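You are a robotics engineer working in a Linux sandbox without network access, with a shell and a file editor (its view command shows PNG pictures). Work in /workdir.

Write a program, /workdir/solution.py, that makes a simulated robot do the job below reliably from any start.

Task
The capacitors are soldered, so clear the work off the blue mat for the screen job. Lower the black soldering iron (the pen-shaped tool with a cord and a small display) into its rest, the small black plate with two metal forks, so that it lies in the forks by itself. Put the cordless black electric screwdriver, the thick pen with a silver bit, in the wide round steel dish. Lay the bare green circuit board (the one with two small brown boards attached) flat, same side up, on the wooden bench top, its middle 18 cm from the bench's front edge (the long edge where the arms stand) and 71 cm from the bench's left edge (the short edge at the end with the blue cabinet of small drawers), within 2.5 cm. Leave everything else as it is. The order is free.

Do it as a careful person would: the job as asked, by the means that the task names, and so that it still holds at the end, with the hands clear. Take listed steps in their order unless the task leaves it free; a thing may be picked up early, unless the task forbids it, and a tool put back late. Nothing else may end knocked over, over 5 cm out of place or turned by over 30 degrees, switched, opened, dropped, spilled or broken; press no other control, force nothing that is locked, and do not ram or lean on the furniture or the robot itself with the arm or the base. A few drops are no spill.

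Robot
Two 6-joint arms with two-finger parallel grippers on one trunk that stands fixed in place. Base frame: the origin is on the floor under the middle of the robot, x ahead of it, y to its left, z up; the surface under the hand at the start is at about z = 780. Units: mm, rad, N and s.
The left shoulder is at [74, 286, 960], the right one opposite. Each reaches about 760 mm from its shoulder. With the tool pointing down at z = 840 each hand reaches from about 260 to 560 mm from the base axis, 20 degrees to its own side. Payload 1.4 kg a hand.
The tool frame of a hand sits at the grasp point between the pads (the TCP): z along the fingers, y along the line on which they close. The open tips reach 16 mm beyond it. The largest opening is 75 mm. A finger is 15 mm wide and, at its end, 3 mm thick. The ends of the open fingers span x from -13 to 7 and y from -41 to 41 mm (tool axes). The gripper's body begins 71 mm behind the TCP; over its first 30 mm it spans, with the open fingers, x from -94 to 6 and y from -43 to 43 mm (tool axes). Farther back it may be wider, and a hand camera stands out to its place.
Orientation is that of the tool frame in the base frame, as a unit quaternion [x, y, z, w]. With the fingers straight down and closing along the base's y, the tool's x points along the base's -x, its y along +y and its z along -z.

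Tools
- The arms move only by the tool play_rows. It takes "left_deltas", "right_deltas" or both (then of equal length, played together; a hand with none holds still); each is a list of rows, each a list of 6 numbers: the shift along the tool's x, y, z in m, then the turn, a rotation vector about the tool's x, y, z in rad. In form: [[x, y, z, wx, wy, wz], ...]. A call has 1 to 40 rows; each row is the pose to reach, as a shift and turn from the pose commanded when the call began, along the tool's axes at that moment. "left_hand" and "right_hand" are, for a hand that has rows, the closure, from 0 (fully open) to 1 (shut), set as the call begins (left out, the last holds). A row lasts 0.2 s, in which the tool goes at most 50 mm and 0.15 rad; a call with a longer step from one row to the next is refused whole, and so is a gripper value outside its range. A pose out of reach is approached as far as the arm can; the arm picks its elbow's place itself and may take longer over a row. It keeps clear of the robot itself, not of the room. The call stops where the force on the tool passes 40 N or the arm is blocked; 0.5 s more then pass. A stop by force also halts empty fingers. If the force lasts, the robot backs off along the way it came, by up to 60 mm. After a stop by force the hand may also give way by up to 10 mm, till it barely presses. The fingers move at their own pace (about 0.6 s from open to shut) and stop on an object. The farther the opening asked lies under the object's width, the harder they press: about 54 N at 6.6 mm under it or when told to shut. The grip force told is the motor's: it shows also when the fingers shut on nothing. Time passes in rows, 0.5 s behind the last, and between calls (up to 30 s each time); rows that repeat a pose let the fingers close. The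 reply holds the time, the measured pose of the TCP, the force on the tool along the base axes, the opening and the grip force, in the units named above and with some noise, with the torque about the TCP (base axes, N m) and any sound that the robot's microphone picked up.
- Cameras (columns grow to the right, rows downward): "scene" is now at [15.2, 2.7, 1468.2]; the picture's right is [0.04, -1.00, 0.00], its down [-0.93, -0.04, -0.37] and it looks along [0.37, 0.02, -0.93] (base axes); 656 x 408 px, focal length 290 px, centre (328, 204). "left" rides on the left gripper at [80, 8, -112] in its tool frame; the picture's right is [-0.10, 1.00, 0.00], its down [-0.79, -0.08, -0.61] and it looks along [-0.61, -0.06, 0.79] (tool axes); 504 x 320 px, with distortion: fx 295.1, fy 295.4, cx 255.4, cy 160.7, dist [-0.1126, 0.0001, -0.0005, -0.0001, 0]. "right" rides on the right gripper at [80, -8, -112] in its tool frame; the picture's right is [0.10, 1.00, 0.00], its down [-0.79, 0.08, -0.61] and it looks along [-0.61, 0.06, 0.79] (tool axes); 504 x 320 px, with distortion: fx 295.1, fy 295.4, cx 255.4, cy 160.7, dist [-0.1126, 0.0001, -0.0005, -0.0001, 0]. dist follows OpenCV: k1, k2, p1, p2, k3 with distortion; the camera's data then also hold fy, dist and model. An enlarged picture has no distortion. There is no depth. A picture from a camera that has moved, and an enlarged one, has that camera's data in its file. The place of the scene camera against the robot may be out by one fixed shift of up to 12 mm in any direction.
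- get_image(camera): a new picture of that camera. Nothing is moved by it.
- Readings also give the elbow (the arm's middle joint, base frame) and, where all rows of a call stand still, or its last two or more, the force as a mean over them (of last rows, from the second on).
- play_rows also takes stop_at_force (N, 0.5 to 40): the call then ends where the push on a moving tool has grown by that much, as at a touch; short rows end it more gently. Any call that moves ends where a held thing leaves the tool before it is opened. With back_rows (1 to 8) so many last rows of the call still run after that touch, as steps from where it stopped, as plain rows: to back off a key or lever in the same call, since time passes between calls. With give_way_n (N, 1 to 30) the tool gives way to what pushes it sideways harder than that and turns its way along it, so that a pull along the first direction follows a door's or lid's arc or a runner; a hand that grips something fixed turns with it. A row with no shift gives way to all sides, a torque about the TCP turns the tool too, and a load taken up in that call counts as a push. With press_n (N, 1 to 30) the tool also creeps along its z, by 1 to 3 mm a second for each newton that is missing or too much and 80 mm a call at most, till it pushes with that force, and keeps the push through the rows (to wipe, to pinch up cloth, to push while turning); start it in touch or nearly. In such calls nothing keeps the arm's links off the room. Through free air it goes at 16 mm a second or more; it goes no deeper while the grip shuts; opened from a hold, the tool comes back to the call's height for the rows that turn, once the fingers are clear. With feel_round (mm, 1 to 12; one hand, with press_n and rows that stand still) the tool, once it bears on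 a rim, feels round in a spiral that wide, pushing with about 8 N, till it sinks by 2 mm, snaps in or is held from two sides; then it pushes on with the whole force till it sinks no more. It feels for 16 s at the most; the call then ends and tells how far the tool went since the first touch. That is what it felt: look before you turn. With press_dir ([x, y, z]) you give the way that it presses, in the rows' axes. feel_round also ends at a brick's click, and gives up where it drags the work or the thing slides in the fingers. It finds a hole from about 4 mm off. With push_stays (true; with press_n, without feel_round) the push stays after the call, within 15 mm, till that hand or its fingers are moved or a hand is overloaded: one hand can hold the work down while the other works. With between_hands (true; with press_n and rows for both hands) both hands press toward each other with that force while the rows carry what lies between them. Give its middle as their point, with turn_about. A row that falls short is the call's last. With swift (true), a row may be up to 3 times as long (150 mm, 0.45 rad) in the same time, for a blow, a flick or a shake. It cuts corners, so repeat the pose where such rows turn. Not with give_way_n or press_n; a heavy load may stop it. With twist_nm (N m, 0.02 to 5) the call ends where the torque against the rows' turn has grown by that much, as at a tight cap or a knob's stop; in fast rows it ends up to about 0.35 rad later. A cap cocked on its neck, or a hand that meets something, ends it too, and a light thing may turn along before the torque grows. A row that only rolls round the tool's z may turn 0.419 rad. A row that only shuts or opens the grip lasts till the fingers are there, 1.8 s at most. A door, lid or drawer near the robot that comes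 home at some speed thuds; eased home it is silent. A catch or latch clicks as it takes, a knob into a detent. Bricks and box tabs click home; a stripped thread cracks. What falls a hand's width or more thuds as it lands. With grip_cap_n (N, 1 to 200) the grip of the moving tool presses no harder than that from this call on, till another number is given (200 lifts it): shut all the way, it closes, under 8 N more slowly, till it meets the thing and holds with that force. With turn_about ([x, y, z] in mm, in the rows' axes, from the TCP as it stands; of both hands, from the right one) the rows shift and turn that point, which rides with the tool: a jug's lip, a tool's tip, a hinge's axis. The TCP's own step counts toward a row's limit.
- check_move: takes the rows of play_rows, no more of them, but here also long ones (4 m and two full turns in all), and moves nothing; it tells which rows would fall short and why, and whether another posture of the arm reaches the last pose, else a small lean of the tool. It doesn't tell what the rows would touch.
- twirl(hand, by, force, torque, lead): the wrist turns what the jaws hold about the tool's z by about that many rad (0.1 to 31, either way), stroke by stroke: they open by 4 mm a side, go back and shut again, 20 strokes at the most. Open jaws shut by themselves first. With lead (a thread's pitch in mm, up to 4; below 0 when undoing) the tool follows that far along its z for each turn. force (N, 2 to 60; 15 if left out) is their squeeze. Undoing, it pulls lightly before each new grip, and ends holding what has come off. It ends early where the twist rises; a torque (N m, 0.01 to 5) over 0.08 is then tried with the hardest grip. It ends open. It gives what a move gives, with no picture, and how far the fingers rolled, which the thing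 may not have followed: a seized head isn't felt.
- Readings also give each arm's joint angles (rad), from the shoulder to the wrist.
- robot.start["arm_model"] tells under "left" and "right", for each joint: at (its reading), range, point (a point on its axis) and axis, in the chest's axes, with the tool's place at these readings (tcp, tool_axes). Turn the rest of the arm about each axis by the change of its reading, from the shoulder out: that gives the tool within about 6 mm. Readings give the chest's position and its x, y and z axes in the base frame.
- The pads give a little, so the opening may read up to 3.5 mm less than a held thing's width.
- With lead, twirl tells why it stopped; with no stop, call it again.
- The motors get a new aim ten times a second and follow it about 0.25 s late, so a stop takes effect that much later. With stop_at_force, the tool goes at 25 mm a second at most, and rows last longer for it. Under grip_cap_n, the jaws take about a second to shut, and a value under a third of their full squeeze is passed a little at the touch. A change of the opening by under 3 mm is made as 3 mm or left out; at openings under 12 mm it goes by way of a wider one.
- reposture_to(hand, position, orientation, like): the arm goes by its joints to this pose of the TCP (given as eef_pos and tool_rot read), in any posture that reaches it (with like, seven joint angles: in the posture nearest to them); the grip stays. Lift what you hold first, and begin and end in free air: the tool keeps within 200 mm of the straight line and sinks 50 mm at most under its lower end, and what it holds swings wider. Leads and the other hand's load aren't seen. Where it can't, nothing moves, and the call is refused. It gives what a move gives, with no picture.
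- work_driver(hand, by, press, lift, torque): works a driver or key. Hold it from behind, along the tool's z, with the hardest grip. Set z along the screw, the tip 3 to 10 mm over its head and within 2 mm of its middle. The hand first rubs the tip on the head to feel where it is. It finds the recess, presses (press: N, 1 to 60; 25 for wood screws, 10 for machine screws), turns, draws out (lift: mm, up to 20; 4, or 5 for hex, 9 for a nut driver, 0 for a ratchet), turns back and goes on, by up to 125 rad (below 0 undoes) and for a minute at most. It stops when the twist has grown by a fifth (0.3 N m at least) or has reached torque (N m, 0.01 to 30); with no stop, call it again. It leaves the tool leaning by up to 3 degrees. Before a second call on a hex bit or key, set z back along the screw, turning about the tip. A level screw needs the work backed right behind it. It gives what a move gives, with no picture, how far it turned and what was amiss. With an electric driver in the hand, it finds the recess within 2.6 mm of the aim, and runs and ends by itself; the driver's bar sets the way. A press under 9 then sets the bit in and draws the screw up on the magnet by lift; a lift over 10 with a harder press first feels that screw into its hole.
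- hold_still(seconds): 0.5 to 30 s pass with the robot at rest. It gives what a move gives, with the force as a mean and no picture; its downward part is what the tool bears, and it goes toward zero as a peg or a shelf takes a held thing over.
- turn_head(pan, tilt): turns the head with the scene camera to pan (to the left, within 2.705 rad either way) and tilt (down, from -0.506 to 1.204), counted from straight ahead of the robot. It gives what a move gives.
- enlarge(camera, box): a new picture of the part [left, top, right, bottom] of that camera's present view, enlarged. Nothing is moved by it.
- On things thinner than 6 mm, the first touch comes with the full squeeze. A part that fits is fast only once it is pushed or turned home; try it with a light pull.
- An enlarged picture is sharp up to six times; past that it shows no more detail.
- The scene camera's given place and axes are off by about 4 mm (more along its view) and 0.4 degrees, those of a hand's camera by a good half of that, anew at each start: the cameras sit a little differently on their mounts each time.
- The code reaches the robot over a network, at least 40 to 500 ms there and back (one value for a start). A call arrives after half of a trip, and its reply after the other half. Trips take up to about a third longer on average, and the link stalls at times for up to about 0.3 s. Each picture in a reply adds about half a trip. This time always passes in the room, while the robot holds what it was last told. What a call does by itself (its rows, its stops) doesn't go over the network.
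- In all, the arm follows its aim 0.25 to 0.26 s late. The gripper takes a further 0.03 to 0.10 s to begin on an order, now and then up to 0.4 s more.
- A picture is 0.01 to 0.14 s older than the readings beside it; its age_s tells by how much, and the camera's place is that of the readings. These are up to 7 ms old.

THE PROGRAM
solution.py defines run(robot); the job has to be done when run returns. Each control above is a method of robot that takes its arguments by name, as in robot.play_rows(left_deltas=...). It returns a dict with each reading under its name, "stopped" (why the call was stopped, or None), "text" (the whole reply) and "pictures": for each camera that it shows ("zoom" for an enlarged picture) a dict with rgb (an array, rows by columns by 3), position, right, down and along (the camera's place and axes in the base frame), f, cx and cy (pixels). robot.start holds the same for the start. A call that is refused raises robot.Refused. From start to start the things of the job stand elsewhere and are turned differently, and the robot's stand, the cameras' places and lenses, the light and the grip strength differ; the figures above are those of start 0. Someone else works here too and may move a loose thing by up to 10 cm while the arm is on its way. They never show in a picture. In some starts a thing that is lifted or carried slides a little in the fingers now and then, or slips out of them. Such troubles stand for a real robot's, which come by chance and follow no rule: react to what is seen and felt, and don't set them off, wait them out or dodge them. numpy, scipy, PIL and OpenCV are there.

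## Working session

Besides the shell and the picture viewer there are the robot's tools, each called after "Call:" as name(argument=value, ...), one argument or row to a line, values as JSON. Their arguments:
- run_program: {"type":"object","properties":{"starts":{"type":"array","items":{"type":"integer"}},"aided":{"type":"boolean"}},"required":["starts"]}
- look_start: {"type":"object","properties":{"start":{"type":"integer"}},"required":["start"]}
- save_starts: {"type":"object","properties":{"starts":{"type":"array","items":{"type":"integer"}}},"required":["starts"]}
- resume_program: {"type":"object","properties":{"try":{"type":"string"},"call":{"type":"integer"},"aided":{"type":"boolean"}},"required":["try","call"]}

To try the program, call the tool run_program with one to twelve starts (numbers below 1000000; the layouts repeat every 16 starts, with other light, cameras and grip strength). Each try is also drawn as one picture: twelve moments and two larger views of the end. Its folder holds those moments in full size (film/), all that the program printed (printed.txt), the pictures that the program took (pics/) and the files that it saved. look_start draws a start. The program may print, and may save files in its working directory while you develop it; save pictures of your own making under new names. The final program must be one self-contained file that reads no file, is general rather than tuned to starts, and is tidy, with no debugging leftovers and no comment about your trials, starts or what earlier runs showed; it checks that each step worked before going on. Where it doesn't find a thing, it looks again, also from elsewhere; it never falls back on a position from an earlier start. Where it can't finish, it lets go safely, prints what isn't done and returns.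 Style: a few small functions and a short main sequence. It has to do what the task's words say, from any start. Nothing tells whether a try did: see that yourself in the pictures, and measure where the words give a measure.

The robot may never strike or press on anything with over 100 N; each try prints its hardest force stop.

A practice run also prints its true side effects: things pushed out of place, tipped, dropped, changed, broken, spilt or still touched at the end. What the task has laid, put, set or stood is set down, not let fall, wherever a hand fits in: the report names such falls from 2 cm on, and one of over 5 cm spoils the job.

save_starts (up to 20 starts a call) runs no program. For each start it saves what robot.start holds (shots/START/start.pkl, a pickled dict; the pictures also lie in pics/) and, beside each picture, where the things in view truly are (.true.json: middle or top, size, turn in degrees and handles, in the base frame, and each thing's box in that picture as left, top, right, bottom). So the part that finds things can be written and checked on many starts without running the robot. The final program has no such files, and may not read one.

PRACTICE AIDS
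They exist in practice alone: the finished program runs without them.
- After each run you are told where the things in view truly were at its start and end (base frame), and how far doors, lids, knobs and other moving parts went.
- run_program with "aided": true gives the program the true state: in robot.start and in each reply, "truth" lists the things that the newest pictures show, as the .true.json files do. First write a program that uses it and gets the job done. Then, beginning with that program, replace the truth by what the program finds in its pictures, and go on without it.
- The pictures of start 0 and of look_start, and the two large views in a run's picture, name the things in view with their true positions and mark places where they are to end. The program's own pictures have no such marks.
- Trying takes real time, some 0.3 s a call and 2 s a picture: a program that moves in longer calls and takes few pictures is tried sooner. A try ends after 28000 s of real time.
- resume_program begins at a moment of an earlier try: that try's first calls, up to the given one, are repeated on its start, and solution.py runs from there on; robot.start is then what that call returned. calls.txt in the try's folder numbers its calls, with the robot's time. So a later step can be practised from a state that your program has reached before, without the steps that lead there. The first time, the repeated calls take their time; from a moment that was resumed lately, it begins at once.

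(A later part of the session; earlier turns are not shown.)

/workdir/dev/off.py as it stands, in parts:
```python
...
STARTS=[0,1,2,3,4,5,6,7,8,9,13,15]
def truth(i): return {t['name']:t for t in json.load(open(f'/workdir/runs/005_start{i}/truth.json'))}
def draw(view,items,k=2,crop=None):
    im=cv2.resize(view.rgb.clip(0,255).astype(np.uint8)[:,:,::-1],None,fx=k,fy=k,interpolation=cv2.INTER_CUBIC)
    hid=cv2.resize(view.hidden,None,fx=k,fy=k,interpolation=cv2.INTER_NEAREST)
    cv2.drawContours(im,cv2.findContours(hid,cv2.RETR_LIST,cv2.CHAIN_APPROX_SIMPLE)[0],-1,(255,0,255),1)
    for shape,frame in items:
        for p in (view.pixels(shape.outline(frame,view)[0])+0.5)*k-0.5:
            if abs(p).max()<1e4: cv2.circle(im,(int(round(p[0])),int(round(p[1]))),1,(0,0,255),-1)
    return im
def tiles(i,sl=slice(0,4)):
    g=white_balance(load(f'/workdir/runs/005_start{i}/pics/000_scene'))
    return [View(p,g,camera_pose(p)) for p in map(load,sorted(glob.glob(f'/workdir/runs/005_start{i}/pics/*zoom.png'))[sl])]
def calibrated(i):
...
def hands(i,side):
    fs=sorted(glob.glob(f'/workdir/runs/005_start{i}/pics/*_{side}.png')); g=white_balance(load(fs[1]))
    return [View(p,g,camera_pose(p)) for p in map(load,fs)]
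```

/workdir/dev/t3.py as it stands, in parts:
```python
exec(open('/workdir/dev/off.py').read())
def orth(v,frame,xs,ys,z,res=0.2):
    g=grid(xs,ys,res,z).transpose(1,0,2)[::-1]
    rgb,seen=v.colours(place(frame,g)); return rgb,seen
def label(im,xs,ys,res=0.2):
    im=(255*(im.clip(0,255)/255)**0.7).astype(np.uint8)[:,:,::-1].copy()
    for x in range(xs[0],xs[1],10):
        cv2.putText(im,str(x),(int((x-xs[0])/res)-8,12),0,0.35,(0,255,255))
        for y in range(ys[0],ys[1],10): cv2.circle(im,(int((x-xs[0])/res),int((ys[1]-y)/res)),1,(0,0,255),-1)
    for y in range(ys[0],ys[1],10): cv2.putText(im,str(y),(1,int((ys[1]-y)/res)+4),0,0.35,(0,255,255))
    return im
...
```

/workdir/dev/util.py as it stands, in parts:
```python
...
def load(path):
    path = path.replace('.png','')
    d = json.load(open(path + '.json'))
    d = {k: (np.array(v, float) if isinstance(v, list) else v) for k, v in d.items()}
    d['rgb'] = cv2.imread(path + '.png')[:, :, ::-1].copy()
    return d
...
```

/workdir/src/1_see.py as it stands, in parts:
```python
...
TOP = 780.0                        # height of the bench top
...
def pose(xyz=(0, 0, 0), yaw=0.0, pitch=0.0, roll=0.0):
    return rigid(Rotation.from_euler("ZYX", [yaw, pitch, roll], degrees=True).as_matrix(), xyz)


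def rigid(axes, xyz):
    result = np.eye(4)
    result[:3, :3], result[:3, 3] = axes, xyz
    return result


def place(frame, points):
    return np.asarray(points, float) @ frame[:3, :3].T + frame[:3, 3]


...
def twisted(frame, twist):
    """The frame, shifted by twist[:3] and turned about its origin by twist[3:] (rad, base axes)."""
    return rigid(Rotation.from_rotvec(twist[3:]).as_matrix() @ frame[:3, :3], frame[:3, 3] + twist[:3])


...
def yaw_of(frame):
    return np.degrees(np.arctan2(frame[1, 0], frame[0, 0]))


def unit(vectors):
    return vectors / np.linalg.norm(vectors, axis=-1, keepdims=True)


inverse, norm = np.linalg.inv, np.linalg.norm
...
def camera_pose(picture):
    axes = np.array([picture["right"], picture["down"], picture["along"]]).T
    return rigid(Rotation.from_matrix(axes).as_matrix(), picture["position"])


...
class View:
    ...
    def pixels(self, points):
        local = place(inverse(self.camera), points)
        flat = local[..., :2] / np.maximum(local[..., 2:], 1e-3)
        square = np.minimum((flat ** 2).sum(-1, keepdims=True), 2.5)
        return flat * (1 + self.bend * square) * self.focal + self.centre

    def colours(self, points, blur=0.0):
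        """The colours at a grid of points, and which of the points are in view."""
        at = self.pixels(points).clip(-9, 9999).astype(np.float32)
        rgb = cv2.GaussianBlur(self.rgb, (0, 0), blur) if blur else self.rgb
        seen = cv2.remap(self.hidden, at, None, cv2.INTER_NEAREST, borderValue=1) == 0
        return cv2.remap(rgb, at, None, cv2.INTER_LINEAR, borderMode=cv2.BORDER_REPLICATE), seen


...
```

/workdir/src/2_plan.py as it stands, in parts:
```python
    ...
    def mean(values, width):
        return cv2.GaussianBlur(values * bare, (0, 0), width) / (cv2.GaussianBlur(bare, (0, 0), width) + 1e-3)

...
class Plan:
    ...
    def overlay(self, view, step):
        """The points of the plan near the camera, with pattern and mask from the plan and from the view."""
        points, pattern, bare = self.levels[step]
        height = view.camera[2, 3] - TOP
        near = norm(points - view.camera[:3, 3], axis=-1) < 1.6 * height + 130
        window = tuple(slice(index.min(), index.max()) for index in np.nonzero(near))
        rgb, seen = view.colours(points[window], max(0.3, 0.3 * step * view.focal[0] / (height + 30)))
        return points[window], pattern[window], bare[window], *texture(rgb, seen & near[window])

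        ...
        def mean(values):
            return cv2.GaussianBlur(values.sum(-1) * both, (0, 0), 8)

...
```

View /workdir/v/a.png

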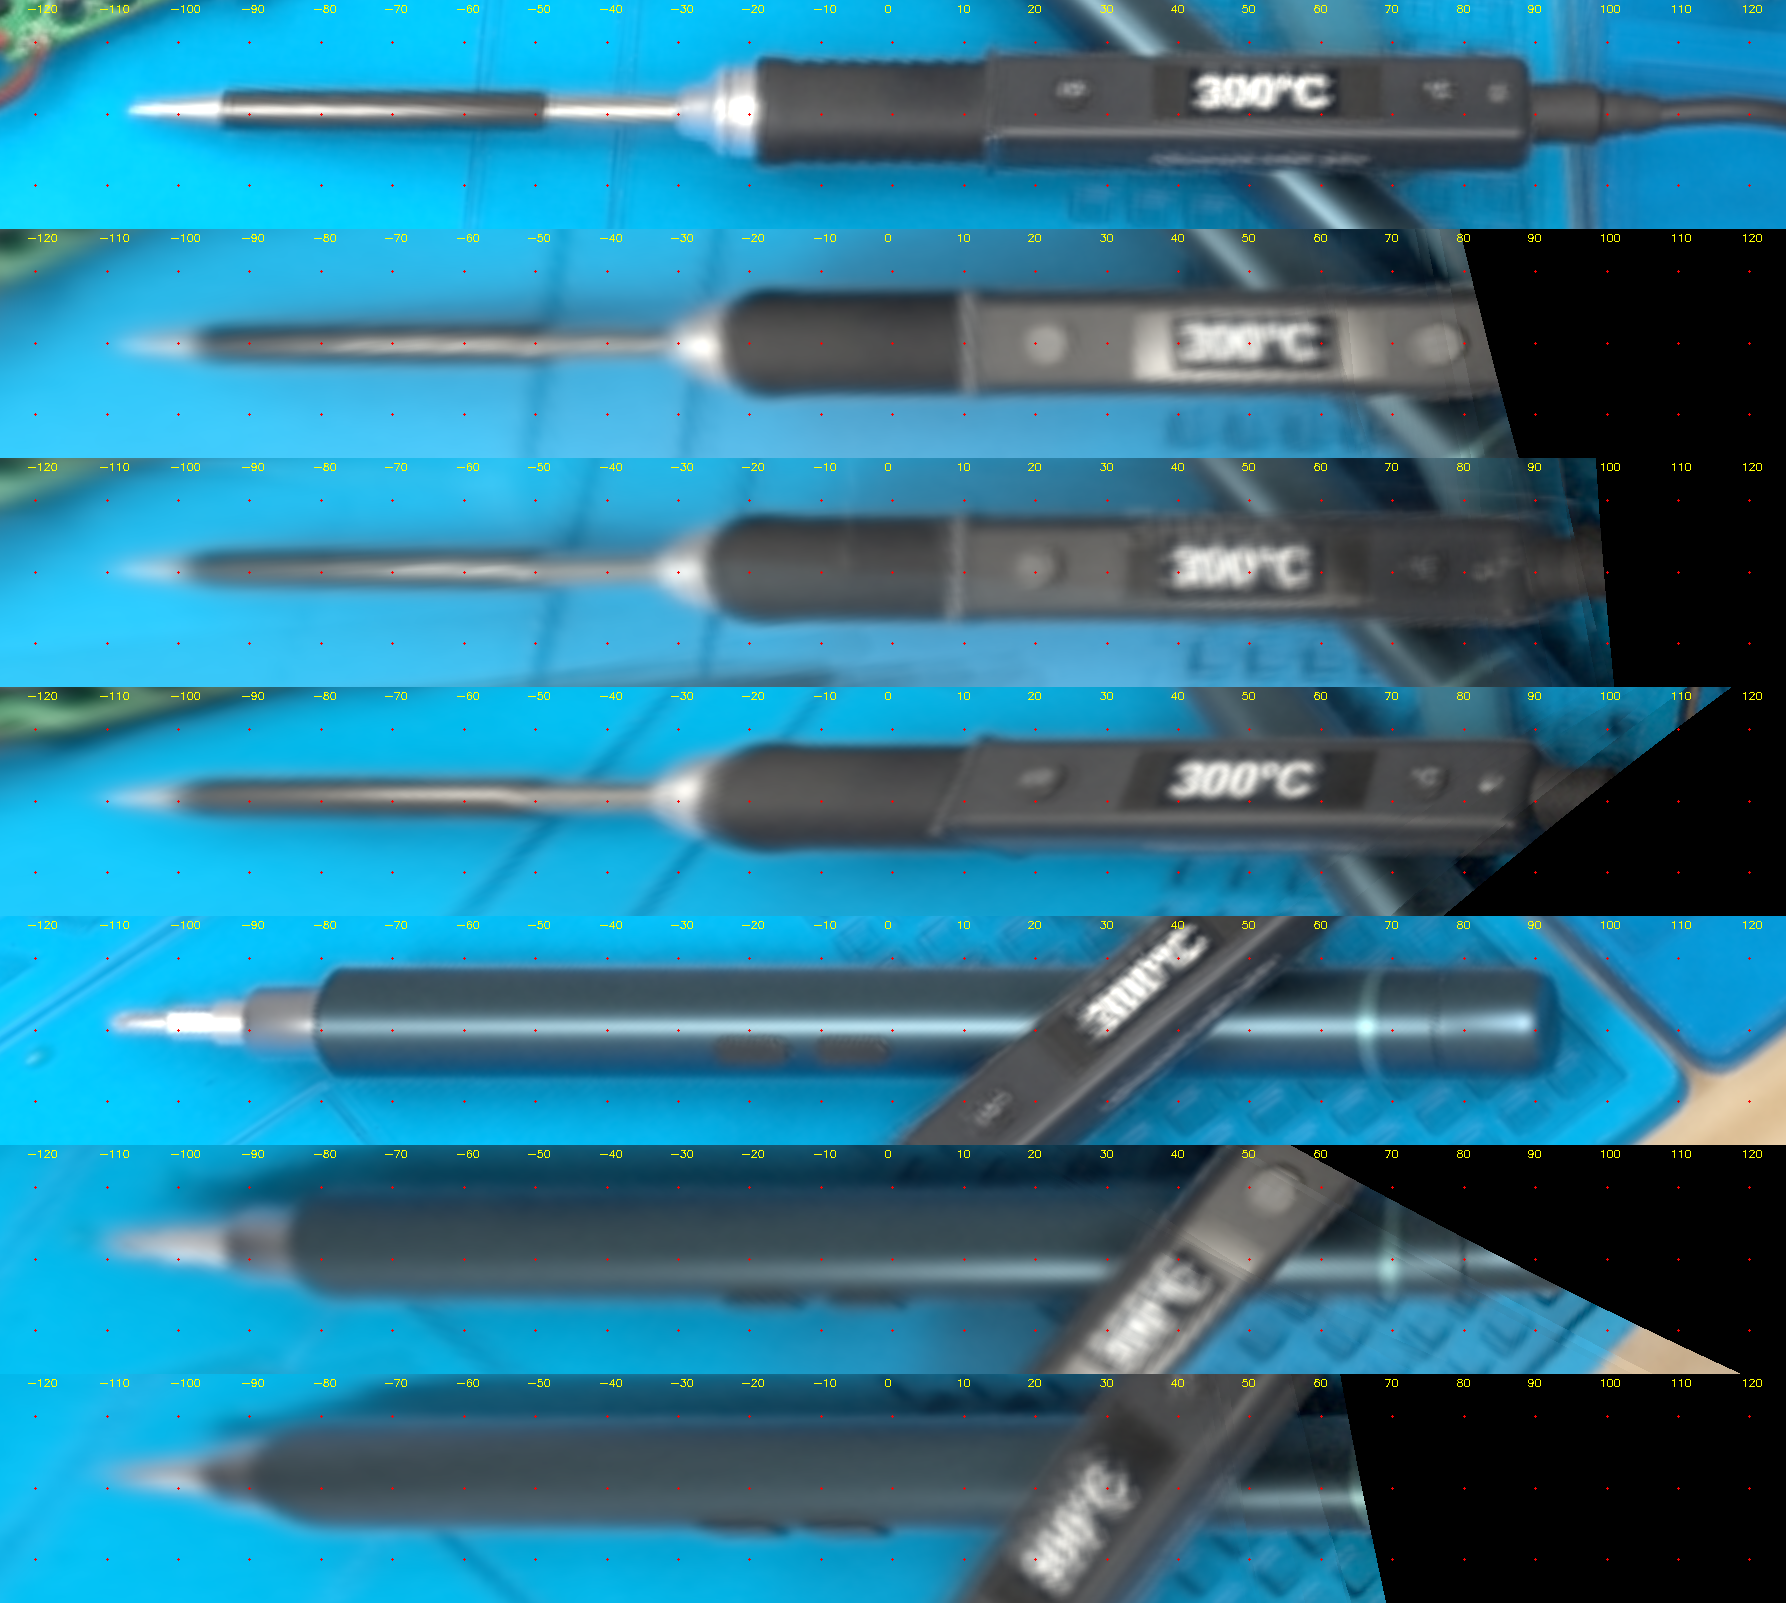

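```bash
cd /workdir && cat > dev/t5.py <<'EOF'
__name__='x'; exec(open('/workdir/dev/t3.py').read())
def mount(s):
    A=np.array([[-0.098*s,0.9952,0.0],[-0.788,-0.078*s,-0.611],[-0.608,-0.06*s,0.7915]])
    return rigid(Rotation.from_matrix(A.T).as_matrix(),[80,8*s,-112])
st=pickle.load(open('/workdir/shots/0/start.pkl','rb'))
for side in('left','right'):
    Ms=[]
    for i in range(16):
        st=pickle.load(open(f'/workdir/shots/{i}/start.pkl','rb'))
        T=rigid(Rotation.from_quat(st[side+'_tool_rot']).as_matrix(),st[side+'_eef_pos'])
        Ms.append(inverse(T)@camera_pose(st['pictures'][side]))
    print(side,np.mean(Ms,0).round(4).tolist(),np.std(Ms,0)[:3,3], np.mean([pickle.load(open(f'/workdir/shots/{i}/start.pkl','rb'))[side+'_eef_pos'] for i in range(16)],0),np.std([pickle.load(open(f'/workdir/shots/{i}/start.pkl','rb'))[side+'_eef_pos'] for i in range(16)],0))
rows=[]
FF=rigid(np.array([[0,0,1],[1,0,0],[0,1,0]]),[6,0,0])
for side,s in(('left',1),('right',-1)):
    acc=[]
    for i in STARTS:
        for v in hands(i,side)[:2]:
            v.camera=mount(s); rgb,seen=orth(v,FF,(-90,90),(-80,30),0,0.2); acc.append(rgb)
    rows.append(label(np.median(acc,0),(-90,90),(-80,30)))
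cv2.imwrite('v/a.png',np.hstack(rows))
EOF
python3 dev/t5.py
```

```text
left [[-0.0971, -0.7872, -0.6089, 79.7561], [0.9953, -0.0767, -0.0596, 7.7403], [0.0002, -0.6119, 0.791, -111.3567], [0.0, 0.0, 0.0, 1.0]] [0.57 0.53 0.2 ] [ 263.92   90.55 1015.47] [14.19 29.23  0.37]
right [[0.0974, -0.787, -0.6092, 79.3571], [0.9952, 0.0769, 0.0597, -7.5099], [-0.0001, -0.6121, 0.7908, -111.8789], [0.0, 0.0, 0.0, 1.0]] [0.58 0.69 0.15] [ 284.07 -144.44 1015.43] [22.46 42.42  0.9 ]
```

View /workdir/v/a.png

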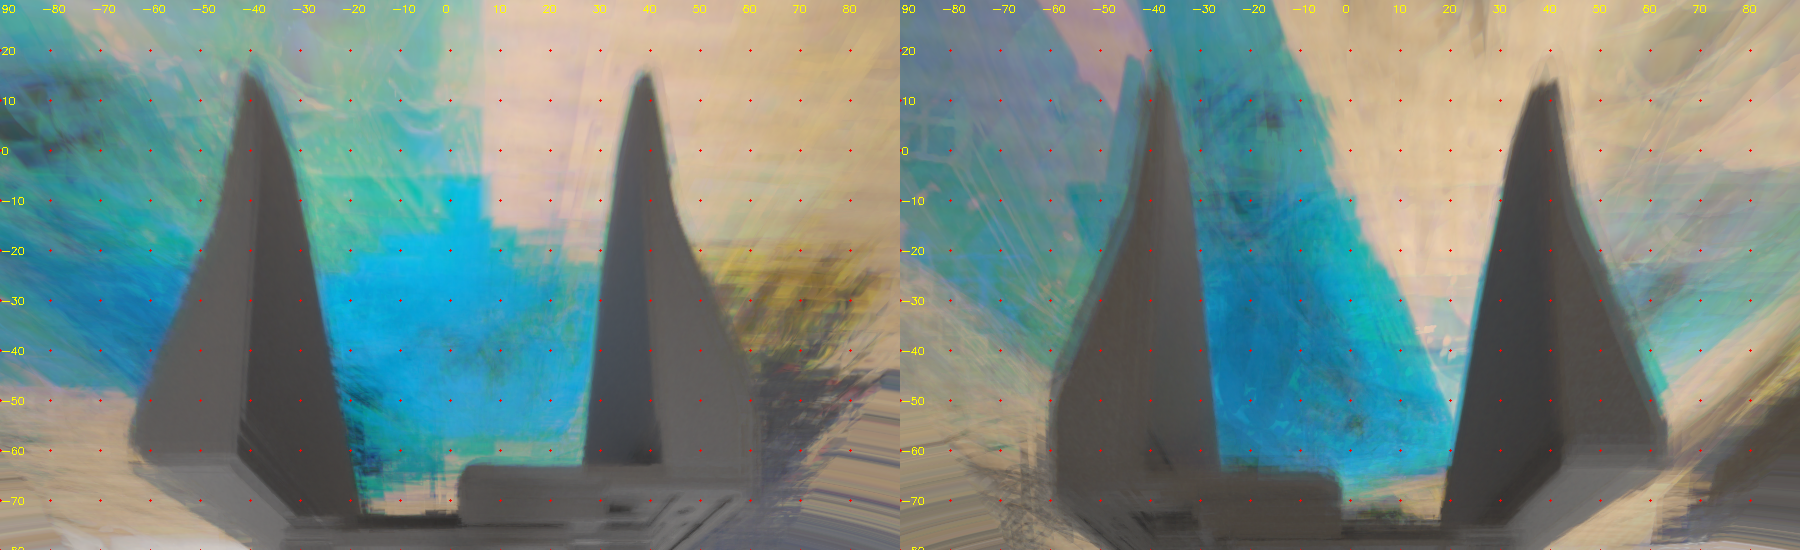

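```bash
cd /workdir && python3 - <<'EOF'
s=open('src/1_see.py').read()
head=s[:s.index('    def colours(self, points')]
new=head+'''    def colours(self, pixels, blur=0.0):
        """The colours at a grid of pixels, and which of these are in view."""
        at = pixels.clip(-9, 9999).astype(np.float32)
        rgb = cv2.GaussianBlur(self.rgb, (0, 0), blur) if blur else self.rgb
        seen = cv2.remap(self.hidden, at, None, cv2.INTER_NEAREST, borderValue=1) == 0
        return cv2.remap(rgb, at, None, cv2.INTER_LINEAR, borderMode=cv2.BORDER_REPLICATE), seen


def grid(xs, ys, step, z):
    x, y = np.meshgrid(np.arange(*xs, step), np.arange(*ys, step), indexing="ij")
    return np.dstack([x, y, np.full(x.shape, z)])


def from_above(views, points, blur=0.0):
    """The views laid onto a level grid of points, and which of the points any of them shows."""
    plan, known = np.zeros(points.shape, np.float32), np.zeros(points.shape[:2], bool)
    for view in views:
        rgb, seen = view.colours(view.pixels(points), blur)
        plan[seen] = rgb[seen]
        known |= seen
    return plan, known


DARK, GREY, TOOL, BLUE, GREEN = range(5)


def cues(rgb):
    """How dark, colourless, both of these, blue and green each colour is; a clear edge is a step of one."""
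    r, g, b = np.moveaxis(rgb, -1, 0)
    hue = (b - r) / (b + r + 10)
    dark = np.clip((170 - rgb.max(-1)) / 120, 0, 1)
    grey = np.clip(np.minimum((0.85 - hue) / 0.7, (hue + 0.23) / 0.2), 0, 1)
    green = np.clip((g - np.maximum(r, b)) / (0.4 * g + 10), -0.5, 0.5)
    return np.stack([dark, grey, 0.6 * (dark + grey), np.clip((b - r) / 170, 0, 1), green], -1)


def is_wood(rgb):
    r, g, b = np.moveaxis(rgb, -1, 0)
    return (r - b > 0.17 * r) & (r - b < 0.62 * r) & (r > g) & (r > 45)


def is_mat(rgb):
    r, g, b = np.moveaxis(rgb, -1, 0)
    return (b - r > 0.5 * b) & (b > 75) & (b > g)


# ---------------------------------------------------------------- outlines of things

def edge(cue, *corners, radius=0.0, rise=0.0, spacing=3.0):
    """Probes along a line whose outside lies to the right, seen from above.

    The outline shows `radius` beside the line of a round piece, and `rise` above or below the
    line of an upright face, at its top from behind and at its foot from the front.
    """
    probes = []
    for start, end in zip(np.array(corners[:-1], float), np.array(corners[1:], float)):
        count = max(2, int(norm(end - start) / spacing))
        probes += [[*(start + (end - start) * (i + 0.5) / count), *unit(end - start), radius, rise, cue]
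                   for i in range(count)]
    return probes


def rod(cue, start, end, radius):
    return edge(cue, (start, 0, 0), (end, 0, 0), (start, 0, 0), radius=radius)


def rod_end(cue, x, radius, facing):
    return edge(cue, (x, -facing * radius / 2, 0), (x, facing * radius / 2, 0), rise=0.9 * radius, spacing=1.2)


def plate(cue, length, width, z, rise, spacing):
    corners = [(-length / 2, -width / 2, z), (length / 2, -width / 2, z), (length / 2, width / 2, z), (-length / 2, width / 2, z)]
    return [edge(cue, corners[i - 1], corners[i], rise=rise, spacing=spacing) for i in range(4)]


def disc(cue, centre, radius, sides):
    angles = np.linspace(0, 2 * np.pi, sides + 1)
    return edge(cue, *(centre + radius * np.c_[np.cos(angles), np.sin(angles), 0 * angles]))


class Shape:
    """A thing's outline in parts, each of which has to show; `height` is that of its origin at rest."""

    def __init__(self, name, height, parts, turns=360):
        self.name, self.height, self.turns = name, height, turns
        probes = np.vstack(parts)
        self.points, self.tangent, self.radius, self.rise = probes[:, :3], probes[:, 3:6], probes[:, 6:7], probes[:, 7]
        self.outward = np.cross(self.tangent, [0, 0, 1])
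        self.cue = probes[:, 8].astype(int)
        self.parts = np.split(np.arange(len(probes)), np.cumsum([len(part) for part in parts])[:-1])

    def outline(self, frame, view):
        """The points at which the view should show the probes."""
        sight = self.points - place(inverse(frame), view.camera[:3, 3])
        points = self.points + self.radius * unit(np.cross(sight, self.tangent))
        points[:, 2] += self.rise * np.sign((self.outward * sight).sum(1))
        return place(frame, points)


IRON = Shape("soldering iron", TOP + 9, [
    rod(GREY, -93, -50, 2.7) + rod(GREY, -48, -32, 2.1),
    rod(TOOL, -17, 35, 7.4) + rod_end(DARK, -19, 7, -1),
    rod(TOOL, 35, 87, 7.7)])
SCREWDRIVER = Shape("screwdriver", TOP + 9.5, [
    rod(GREY, -102, -92, 2) + rod(GREY, -90, -81, 4.7) + rod_end(DARK, -78.5, 7, -1),
    rod(TOOL, -76, -22, 7.8), rod(TOOL, -22, 34, 7.8),
    rod(TOOL, 34, 88, 7.8) + rod_end(TOOL, 90, 7, 1)])
BOARD = Shape("circuit board", TOP + 7, [
    edge(GREEN, (-20, 42.3, 0), (-33.4, 42.3, 0), (-33.4, 32, 0)) + edge(GREEN, (-33.4, 10, 0), (-33.4, -15, 0))
    + edge(GREEN, (-3, -40, 0), (20, -40, 0)) + edge(GREEN, (47, -19, 0), (47, -9, 0)) + edge(GREEN, (47, 6, 0), (47, 30, 0)),
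    edge(DARK, (-28.3, 29, 3.5), (-28.3, -24, 3.5), rise=3.5) + edge(DARK, (-5.5, -6, 3.5), (-5.5, 10, 3.5), rise=3.5),
    disc(DARK, (18.5, 9.5, 0.3), 7.6, 8) + disc(DARK, (23, -19, 0.3), 7.4, 8)])
REST = Shape("iron's rest", TOP, plate(TOOL, 100, 60, 3, 3, 4), turns=180)
DISH = Shape("steel dish", TOP, [disc(GREY, (0, 0, 42), 74.5, 45)], turns=1)
MAT = Shape("blue mat", TOP + 2, plate(BLUE, 303, 408, 0, 1, 8), turns=180)
FINGERS = Shape("fingers", 0, [
    edge(DARK, (60, -45, 6), (46, -13, 6), (44, -5, 6), (41.2, 15, 6), (37.5, 15.8, 6), (37.5, 15.5, -4), (37.5, 5.7, -14.7), (37.5, -11, -27), spacing=2),
    edge(DARK, (-37.5, -11, -27), (-37.5, 5.7, -14.7), (-37.5, 15.5, -4), (-37.5, 15.8, 6), (-41.2, 15, 6), (-44, -5, 6), (-46, -13, 6), (-60, -45, 6), spacing=2)])
FINGERS_IN_TOOL = rigid([[0, 0, 1], [1, 0, 0], [0, 1, 0]], (0, 0, 0))

LEVEL = np.array([20, 20, 0.01, 0.01, 0.01, 10])     # slack of a fit: x, y, z, then turns about them
RAISED = np.array([20, 20, 15, 0.01, 10, 10])
FREE = np.array([20, 20, 15, 10, 10, 10])


def find_edges(shape, frame, view, reach):
    """For each probe the best step within reach: its pixel, normal in mm per pixel, strength and visibility."""
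    points = shape.outline(frame, view)
    at = view.pixels(points)
    normal = unit((view.pixels(points + shape.tangent @ frame[:3, :3].T) - at)[:, ::-1] * [-1, 1] + 1e-9)
    scale = view.focal[0] / place(inverse(view.camera), points)[:, 2:].clip(10)
    steps = np.arange(-reach - 2, reach + 2.01, 0.25)
    line = at[:, None] + steps[:, None] * (normal * scale)[:, None]
    rgb, seen = view.colours(line)
    rows = np.arange(len(points))
    kernel = np.sin(np.linspace(-np.pi, np.pi, 17))
    windows = np.lib.stride_tricks.sliding_window_view
    drop = windows(cues(rgb)[rows, :, shape.cue], 17, axis=1) @ (-2 * kernel / np.abs(kernel).sum())
    drop *= windows(seen, 17, axis=1).all(-1)
    best = (drop * (1 - 0.3 * (steps[8:-8] / reach) ** 2)).argmax(1)
    return line[rows, best + 8], normal / scale, drop[rows, best], seen[:, np.abs(steps) < 3].all(1)


def fit(shape, guess, views, slack, reach=8.0):
    """The pose near the guess that fits the views best, and the share of the outline that each view bears out."""
    def posed(change):
        return guess @ twisted(np.eye(4), np.r_[change[:3], np.radians(change[3:])])

    def misses(change):
        frame = posed(change)
        return [((view.pixels(shape.outline(frame, view)) - at) * normal).sum(1)
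                for view, (at, normal, _, _) in zip(views, found)]

    change = np.zeros(6)
    for span in (reach, reach / 2 + 1, 2.5):
        found = [find_edges(shape, posed(change), view, span) for view in views]
        weights = [seen * np.clip(drop / 0.4 - 0.25, 0, 1) for _, _, drop, seen in found]
        change = least_squares(lambda c: np.concatenate([*map(np.multiply, misses(c), weights), c / slack]),
                               change, loss="cauchy", f_scale=span / 4, x_scale=np.minimum(slack, 1), max_nfev=15).x
    shares = []
    for miss, (_, _, drop, seen) in zip(misses(change), found):
        good = seen & (drop > 0.18) & (np.abs(miss) < 1.6)
        shown = [good[part].sum() / seen[part].sum() for part in shape.parts if seen[part].mean() > 0.3]
        shares.append((min(shown) + np.mean(shown)) / 2 if shown and seen.mean() > 0.3 else 0.0)
    return posed(change), shares


def candidates(shape, views, xs=(150, 850), ys=(-480, 480), step=2.0, count=4):
    """The level poses at which the shape's outline shows most strongly."""
    points = grid(xs, ys, step, shape.height + shape.points[:, 2].mean())
    plan, known = from_above(views, points, 1.0)
    used = np.unique(shape.cue)
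    maps = np.atleast_3d(cv2.GaussianBlur(cues(plan)[..., used] * known[..., None], (0, 0), 0.7))
    half = int(norm(shape.points[:, :2], axis=1).max() / step) + 8
    padded = cv2.copyMakeBorder(maps, *[half] * 4, cv2.BORDER_REPLICATE)
    best, best_yaw = np.full(known.shape, -np.inf), np.zeros(known.shape)
    for yaw in range(0, shape.turns, 3):
        stencil = np.zeros((2 * half + 1, 2 * half + 1, len(used)), np.float32)
        for out, sign in ((shape.radius - 2.5, 1), (shape.radius + 3, -1)):
            cells = np.round(place(pose(yaw=yaw), shape.points + shape.outward * out) / step).astype(int) + half
            np.add.at(stencil, (cells[:, 0], cells[:, 1], np.searchsorted(used, shape.cue)), sign)
        score = cv2.matchTemplate(padded, stencil, cv2.TM_CCORR)
        best_yaw[score > best] = yaw
        best = np.maximum(best, score)
    peaks = np.argwhere((best == cv2.dilate(best, np.ones((9, 9)))) & known)
    peaks = sorted(map(tuple, peaks), key=lambda peak: -best[peak])[:count]
    return [pose([*points[peak][:2], shape.height], best_yaw[peak]) for peak in peaks]


def best_fit(shape, guesses, views, slack, reach=8.0):
    """The best of the fits from several guesses, judged by the last view, and its share there."""
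    frame, shares = max((fit(shape, guess, views, slack, reach) for guess in guesses), key=lambda found: found[1][-1])
    return frame, shares[-1]


def search(shape, views, slack=LEVEL, **where):
    """The best fit of the shape anywhere in the views, and the share of its outline that shows."""
    fits = [fit(shape, turned, views, slack) for guess in candidates(shape, views, **where)
            for turned in ([guess, guess @ pose((6, 0, 0), 180)] if shape is SCREWDRIVER else [guess])]
    frame, shares = max(fits, key=lambda found: max(found[1]))
    return frame, max(shares)
'''
open('src/1_see.py','w').write(new)
s=open('src/2_plan.py').read()
s=s.replace("view.colours(points[window], max","view.colours(view.pixels(points[window]), max")
open('src/2_plan.py','w').write(s)
s=open('dev/off.py').read().replace("shape.outline(frame,view)[0]","shape.outline(frame,view)"); open('dev/off.py','w').write(s)
s=open('dev/t3.py').read().replace("v.colours(place(frame,g))","v.colours(v.pixels(place(frame,g)))"); open('dev/t3.py','w').write(s)
EOF
cat > dev/t1.py <<'EOF'
exec(open('/workdir/dev/off.py').read())
NAMES=((IRON,'soldering iron'),(SCREWDRIVER,'electric screwdriver'),(BOARD,'green circuit board'),(REST,'soldering iron rest'),(DISH,'steel parts dish'))
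for i in STARTS[:int(sys.argv[1])]:
    V,T,o=calibrated(i); t=time.time(); line='%2d'%i; items=[]
    for S,n in NAMES:
        f,s=search(S,V[:4]); items.append((S,f))
        line+=' | %s %.0f s%.2f'%((f[:2,3]-T[n]['centre'][:2]).round(1),(yaw_of(f)-T[n]['yaw']+180)%360-180 if S is not DISH else 0,s)
    print(line,'%.0fs'%(time.time()-t))
    if i==0: cv2.imwrite('v/a.png',np.vstack([draw(V[4],items)[100:700],draw(V[1],items)[:600]]))
EOF
python3 dev/t1.py 12; python3 -c "
import pickle;s=pickle.load(open('/workdir/shots/0/start.pkl','rb'));m=s['arm_model']['right'];print(m['range'],m['at'],s['arm_model']['left']['range'],list(s['arm_model']),list(m))"
```

```text
 0 | [ 27.9 -32.5] 135 s1.00 | [-20.1 -37.2] 51 s1.00 | [-0.4  0.2] -0 s0.96 | [ 1.5 -2.8] 180 s0.36 | [ 0.2 -1. ] 0 s1.00 8s
 1 | [ 6.9 -1.8] 5 s0.81 | [-20.1 -37. ] 51 s0.87 | [-0.2 -0.9] 0 s0.96 | [ 2.5 -4. ] 180 s0.33 | [-0.2 -4.4] 0 s0.99 7s
 2 | [ 6.2 -0.5] 5 s0.88 | [ 1.  -0.6] 0 s0.77 | [-0.8  0.6] -0 s0.96 | [ 0.4 -1.4] 180 s0.42 | [-2.8  1.1] 0 s0.95 8s
 3 | [ 29.6 -30.2] 135 s0.87 | [ 1.4 -0.6] 0 s0.85 | [-0.6  0.4] -0 s0.95 | [ 1.2 -1.3] 180 s0.62 | [-0.3  0.1] 0 s1.00 8s
 4 | [ 29.2 -30.5] 134 s0.85 | [ 1.3 -0.8] 0 s0.77 | [-0.7  0.5] -0 s0.93 | [ 0.6 -1.7] 180 s0.58 | [-1.1  0.3] 0 s0.75 8s
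 5 | [ 7.1 -0. ] 5 s0.88 | [ 1.8 -1.1] 0 s0.83 | [ 0.1 -0.1] -0 s0.93 | [ 2.7 -2.5] 180 s0.40 | [ 1.5 -1.7] 0 s1.00 8s
 6 | [ 28.2 -31.9] 135 s0.92 | [-19.3 -36.8] 52 s0.97 | [-0.3  0.4] -0 s0.95 | [ 1.3 -2.3] 180 s0.72 | [-0.6  0. ] 0 s1.00 8s
 7 | [ 8.1 -0. ] 6 s0.90 | [ 3.3 -1.1] 0 s0.85 | [ 1.3 -0.2] -0 s0.93 | [  2.6 -21.8] -178 s0.49 | [-0.5 -1.2] 0 s0.83 8s
 8 | [5.9 0.4] 5 s0.86 | [ 1.4 -0.7] 0 s0.82 | [-0.8  0.3] -0 s0.95 | [  0.1 -21.2] -178 s0.70 | [-3.   0.8] 0 s1.00 7s
 9 | [ 6.2 -1.5] 5 s0.87 | [-20.6 -35.5] 51 s0.83 | [-0.6  0.4] -0 s0.95 | [ 0.8 -1.7] 180 s0.42 | [-0.7  0.2] 0 s0.86 6s
13 | [ 23.7 -36.3] 135 s0.98 | [-20.2 -37.2] 52 s1.00 | [-0.6 -0.1] -0 s0.93 | [ 1.  -2.9] -180 s0.29 | [-1.4 -1.5] 0 s0.98 6s
15 | [ 6.6 -2.9] 5 s1.00 | [-19.9 -36.9] 51 s1.00 | [-0.2  0.2] -0 s0.95 | [ 1.8 -2.8] 180 s0.41 | [ 0.6 -0.7] 0 s0.81 6s
[[-2.58309, 3.01942], [-1.53589, 2.05949], [0.0, 0.0], [0.03491, 3.05433], [-1.53589, 1.53589], [0.03491, 3.10669], [-2.05949, 2.05949]] [0.44855, 0.11327, 0.0, 1.5605, 1.45334, 1.56347, 0.44838] [[-2.58309, 3.01942], [-1.53589, 2.05949], [0.0, 0.0], [0.03491, 3.05433], [-1.53589, 1.53589], [0.03491, 3.10669], [-2.05949, 2.05949]] ['left', 'right'] ['at', 'range', 'point', 'axis', 'slides', 'tcp', 'tool_axes']
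```

```bash
cd /workdir && cat > dev/t6.py <<'EOF'
__name__='x'; exec(open('/workdir/dev/t3.py').read())
xs,ys=(-60,60),(-50,50); acc={}
for i in STARTS:
    V,T,o=calibrated(i); R=pickle.load(open(f'/workdir/v/reg{i}.pkl','rb'))
    F=pose([410+o[0],-220+o[1],0],-90); H=hands(i,'right')
    for k in (5,1): H[k].camera=R['right',k]
    for n,v in enumerate([V[6],H[5],H[1]]):
        for z in (786,806):
            rgb,seen=orth(v,F,xs,ys,z); a=acc.setdefault((n,z),[0,0]); a[0]=a[0]+rgb*seen[...,None]; a[1]=a[1]+seen[...,None]
cv2.imwrite('v/a.png',np.vstack([np.hstack([label(acc[n,z][0]/(acc[n,z][1]+1e-3),xs,ys) for n in range(3)]) for z in(786,806)]))
EOF
python3 dev/t6.py
```

```text
(no output)
```

View /workdir/v/a.png

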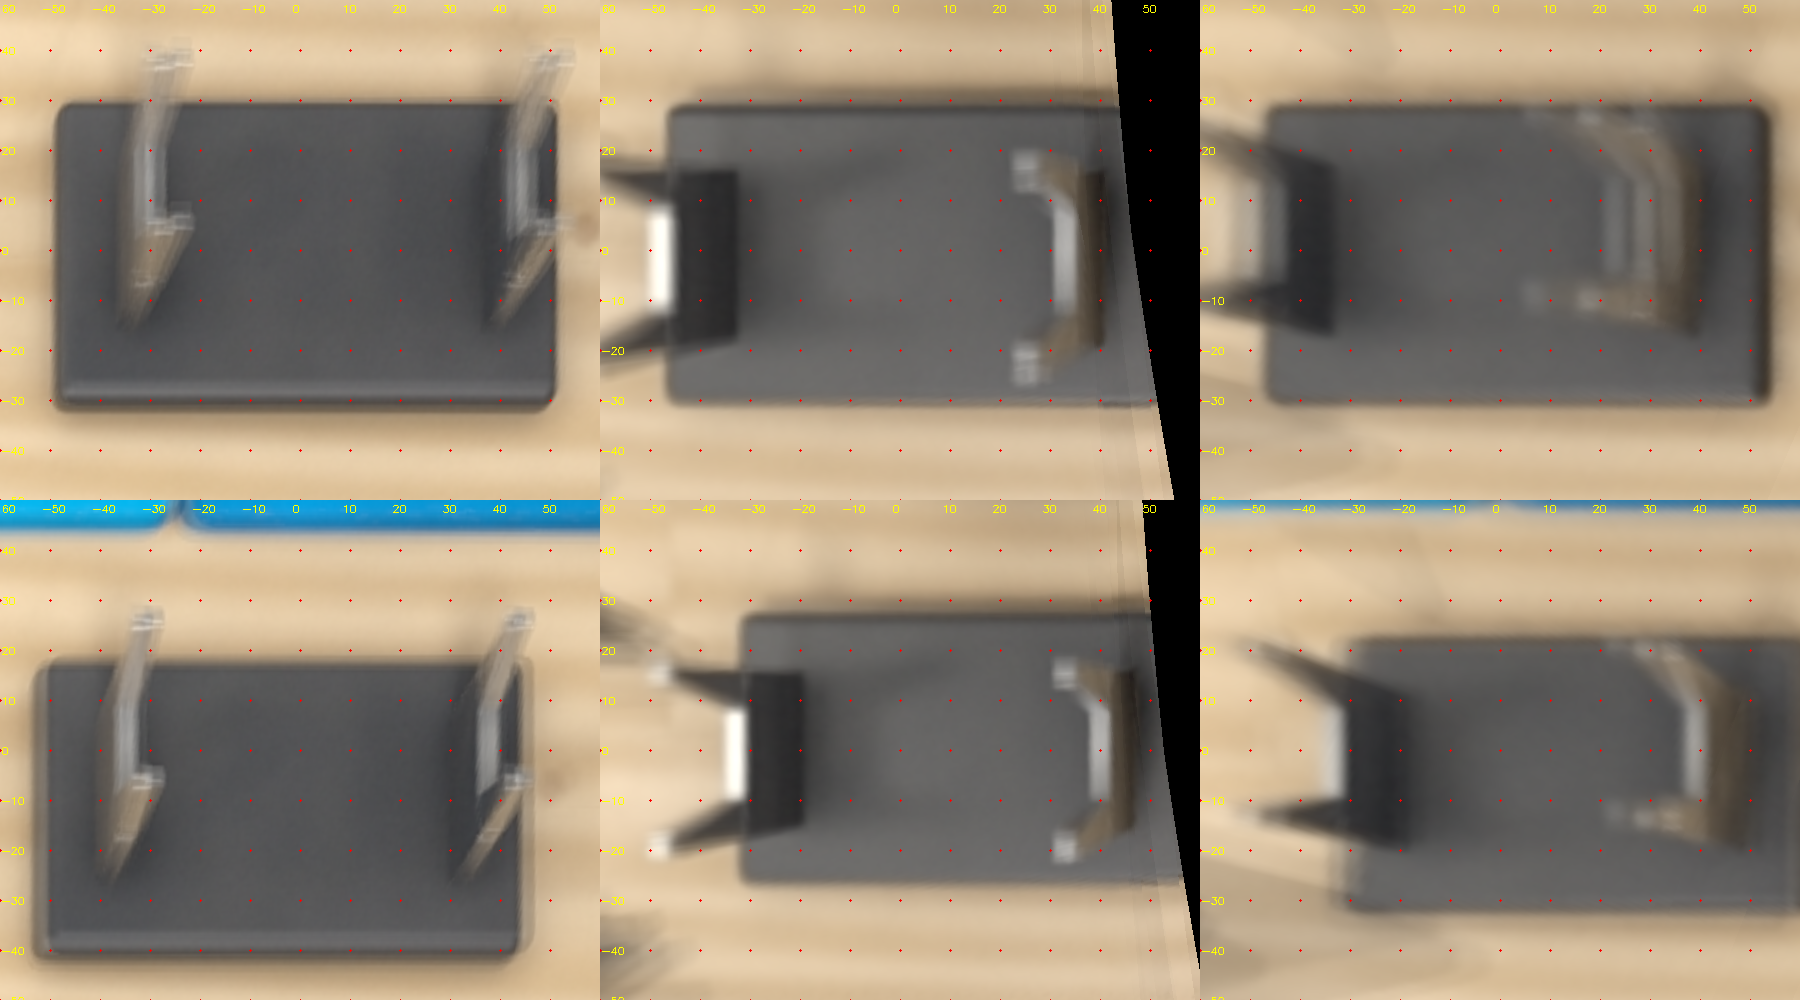

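```bash
cd /workdir && python3 - <<'EOF'
s=open('src/1_see.py').read()
s=s.replace("plate(TOOL, 100, 60, 3, 3, 4)","plate(TOOL, 99, 59, 3.5, 2, 4)")
a=s.index("def fit(shape"); b=s.index("def candidates")
s=s[:a]+'''def fit(shape, guess, views, slack, reach=8.0, helpers=()):
    """The pose near the guess that best fits the views and helpers, and the share of the outline that the views bear out."""
    def posed(change):
        return guess @ twisted(np.eye(4), np.r_[change[:3], np.radians(change[3:])])

    def misses(change):
        return np.array([((view.pixels(shape.outline(posed(change), view)) - at) * normal).sum(1)
                         for view, at, normal in zip([*views, *helpers], pixels, normals)])

    change = np.zeros(6)
    for span in (reach, reach / 2 + 1, 2.5):
        found = [find_edges(shape, posed(change), view, span) for view in [*views, *helpers]]
        pixels, normals, drops, seen = map(np.array, zip(*found))
        weights = seen * np.clip(drops / 0.4 - 0.25, 0, 1)
        change = least_squares(lambda c: np.r_[(misses(c) * weights).ravel(), c / slack], change,
                               loss="cauchy", f_scale=span / 4, x_scale=np.minimum(slack, 1), max_nfev=15).x
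    good = (seen & (drops > 0.18) & (np.abs(misses(change)) < 1.6))[:len(views)].any(0)
    seen = seen[:len(views)].any(0)
    shares = [good[part].sum() / seen[part].sum() for part in shape.parts if seen[part].mean() > 0.3]
    return posed(change), (min(shares) + np.mean(shares)) / 2 if shares and seen.mean() > 0.3 else 0.0


def best_fit(shape, guesses, *args, **options):
    return max((fit(shape, guess, *args, **options) for guess in guesses), key=lambda found: found[1])


'''+s[b:]
a=s.index("def best_fit(shape, guesses, views"); 
s=s[:a]+'''def search(shape, views, slack=LEVEL, **where):
    """The best fit of the shape anywhere in the views, and the share of its outline that shows."""
    guesses = candidates(shape, views, **where)
    if shape is SCREWDRIVER:
        guesses += [guess @ pose((6, 0, 0), 180) for guess in guesses]
    return best_fit(shape, guesses, views, slack)
'''
open('src/1_see.py','w').write(s)
EOF
python3 dev/t1.py 12; cat > dev/t7.py <<'EOF'
exec(open('/workdir/dev/off.py').read())
for i in STARTS:
    T=truth(i); o=np.array(T['green circuit board']['centre'])-[560,37,789]; line='%2d'%i
    for slack in ([20,20,20,.01,.01,5],[20,20,20,2,2,5]):
        V=tiles(i,slice(0,7)); m,s=search(MAT,V[:4],np.array(slack),count=1)
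        if abs(yaw_of(m))>90: m=m@pose(yaw=180)
        C=pose([622+o[0],4+o[1],MAT.height])@inverse(m)
        for v in V: v.camera=C@v.camera
        line+=' || s%.2f z%.1f tilt %s'%(s,m[2,3]-782,np.degrees(m[2,:2]).round(2))
        for S,n in((DISH,'steel parts dish'),(REST,'soldering iron rest'),(BOARD,'green circuit board')):
            f,s=fit(S,pose([*T[n]['centre'][:2],S.height],T[n]['yaw']),V[:4],LEVEL); line+=' %s'%(f[:2,3]-T[n]['centre'][:2]).round(1)
    print(line)
EOF
python3 dev/t7.py
```

```text
 0 | [ 6.7 -2.2] 5 s0.82 | [ 1.  -1.1] 0 s0.72 | [-0.4  0.2] -0 s0.96 | [ 0.2 -2. ] 180 s0.91 | [ 0.2 -1. ] 0 s0.94 9s
 1 | [ 6.9 -1.8] 5 s0.83 | [ 1.7 -1.7] 1 s0.85 | [-0.2 -0.9] 0 s0.96 | [ 1.2 -3.4] -180 s0.95 | [-0.2 -4.4] 0 s0.99 9s
 2 | [ 6.2 -0.5] 5 s0.88 | [ 1.  -0.6] 0 s0.82 | [-0.8  0.6] -0 s0.96 | [-0.8 -1.1] 180 s0.95 | [-2.8  1.1] 0 s0.92 8s
 3 | [ 6.4 -0.3] 5 s0.78 | [ 1.4 -0.6] 0 s0.86 | [-0.6  0.4] -0 s0.95 | [ 0.1 -1.1] 180 s0.92 | [-0.3  0.1] 0 s0.96 8s
 4 | [ 6.4 -0.8] 5 s0.84 | [ 1.3 -0.8] 0 s0.80 | [-0.7  0.5] -0 s0.93 | [-0.5 -1.4] 180 s0.92 | [-1.1  0.3] 0 s0.79 9s
 5 | [ 7.1 -0. ] 5 s0.92 | [ 1.8 -1.1] 0 s0.83 | [ 0.1 -0.1] -0 s0.93 | [ 1.3 -2. ] -180 s0.97 | [ 1.5 -1.7] 0 s0.87 9s
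 6 | [ 7.2 -1.7] 5 s0.74 | [ 1.  -0.6] 0 s0.72 | [-0.3  0.4] -0 s0.95 | [ 0.  -1.5] 180 s0.95 | [-0.6  0. ] 0 s0.91 8s
 7 | [ 8.1 -0. ] 6 s0.90 | [ 3.3 -1.1] 0 s0.85 | [ 1.3 -0.2] -0 s0.93 | [ 1.9 -1.8] -180 s0.97 | [-0.5 -1.2] 0 s0.84 8s
 8 | [5.9 0.4] 5 s0.86 | [ 1.4 -0.7] 0 s0.82 | [-0.8  0.3] -0 s0.95 | [-0.5 -1.2] 180 s0.97 | [-3.   0.8] 0 s0.84 9s
 9 | [ 6.2 -1.5] 5 s0.87 | [ 1.1 -0.5] 0 s0.82 | [-0.6  0.4] -0 s0.95 | [-0.4 -1. ] 180 s0.95 | [-0.7  0.2] 0 s0.88 8s
13 | [ 6.4 -2.1] 5 s0.84 | [ 0.9 -1. ] 0 s0.74 | [-0.6 -0.1] -0 s0.93 | [-0.2 -2. ] -180 s0.94 | [-1.4 -1.5] 0 s0.94 8s
15 | [ 6.6 -2.9] 5 s0.88 | [ 1.5 -1.1] 1 s0.74 | [-0.2  0.2] -0 s0.95 | [ 0.6 -2.2] -180 s0.95 | [ 0.6 -0.7] 0 s0.83 8s
 0 || s0.86 z-4.5 tilt [ 0.7 -0. ] [ 1.4 -1.1] [ 0.7 -2.9] [-0.6  0.2] || s0.86 z-4.5 tilt [ 0.71 -0.23] [ 1.4 -2. ] [ 0.8 -3.3] [-0.6 -0.1]
 1 || s0.84 z-7.4 tilt [0.49 0.  ] [ 0.  -4.9] [ 1.2 -4. ] [-0.6 -0.9] || s0.84 z-7.3 tilt [0.51 0.4 ] [ 0.4 -2.7] [ 1.1 -3. ] [-0.5 -0.2]
 2 || s0.83 z1.7 tilt [ 1.16 -0.01] [-0.1  1.2] [ 0.8 -2.2] [-0.6  0.7] || s0.84 z1.9 tilt [ 1.05 -0.65] [ 0.5 -2.3] [ 1.  -3.3] [-0.6 -0.3]
 3 || s0.83 z-2.9 tilt [ 1.01 -0.01] [ 2.  -0.1] [ 1.2 -2. ] [-0.4  0.7] || s0.84 z-2.7 tilt [ 0.91 -0.63] [ 1.8 -2.5] [ 1.4 -3. ] [-0.4 -0.2]
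 4 || s0.85 z-4.6 tilt [ 0.96 -0.  ] [1.1 0.1] [ 0.6 -2.3] [-0.6  0.7] || s0.84 z-4.1 tilt [ 0.83 -0.58] [ 1.1 -2.6] [ 0.8 -3.1] [-0.6 -0.2]
 5 || s0.85 z-3.0 tilt [0.36 0.  ] [ 1.8 -1.6] [ 1.3 -2.2] [-0.3  0.1] || s0.85 z-2.9 tilt [ 0.35 -0.12] [ 1.8 -2.1] [ 1.3 -2.5] [-0.4 -0.1]
 6 || s0.86 z-3.6 tilt [ 0.83 -0.  ] [ 1.4 -0.1] [ 1.1 -2.6] [-0.4  0.3] || s0.86 z-3.6 tilt [ 0.83 -0.27] [ 1.5 -1.7] [ 1.3 -3.2] [-0.5 -0.1]
 7 || s0.85 z11.1 tilt [ 0.86 -0.  ] [-1.3 -0.8] [ 0.8 -2.1] [-0.6  0. ] || s0.85 z11.3 tilt [ 0.82 -0.19] [-1.  -1.8] [ 0.9 -2.4] [-0.6 -0.2]
 8 || s0.85 z-8.5 tilt [ 1.01 -0.01] [-0.3  0.9] [ 0.7 -1.8] [-0.6  0.6] || s0.85 z-7.7 tilt [ 0.83 -0.56] [ 0.3 -1.7] [ 0.7 -2.6] [-0.6 -0.2]
 9 || s0.84 z2.4 tilt [ 1.02 -0.  ] [ 1.6 -0.1] [ 0.8 -1.9] [-0.5  0.6] || s0.84 z2.7 tilt [ 0.9  -0.56] [ 1.5 -2.7] [ 0.9 -2.8] [-0.5 -0.2]
13 || s0.84 z5.6 tilt [1.06 0.  ] [ 1.3 -1.8] [ 1.2 -3.2] [-0.5 -0.1] || s0.84 z5.6 tilt [1.06 0.  ] [ 1.3 -1.7] [ 1.2 -3.2] [-0.5 -0.1]
15 || s0.85 z-4.7 tilt [ 0.42 -0.  ] [ 1.1 -0.6] [ 0.6 -2.7] [-0.6  0.3] || s0.85 z-4.7 tilt [ 0.43 -0.28] [ 1.1 -1.9] [ 0.7 -3.2] [-0.6 -0.1]
```

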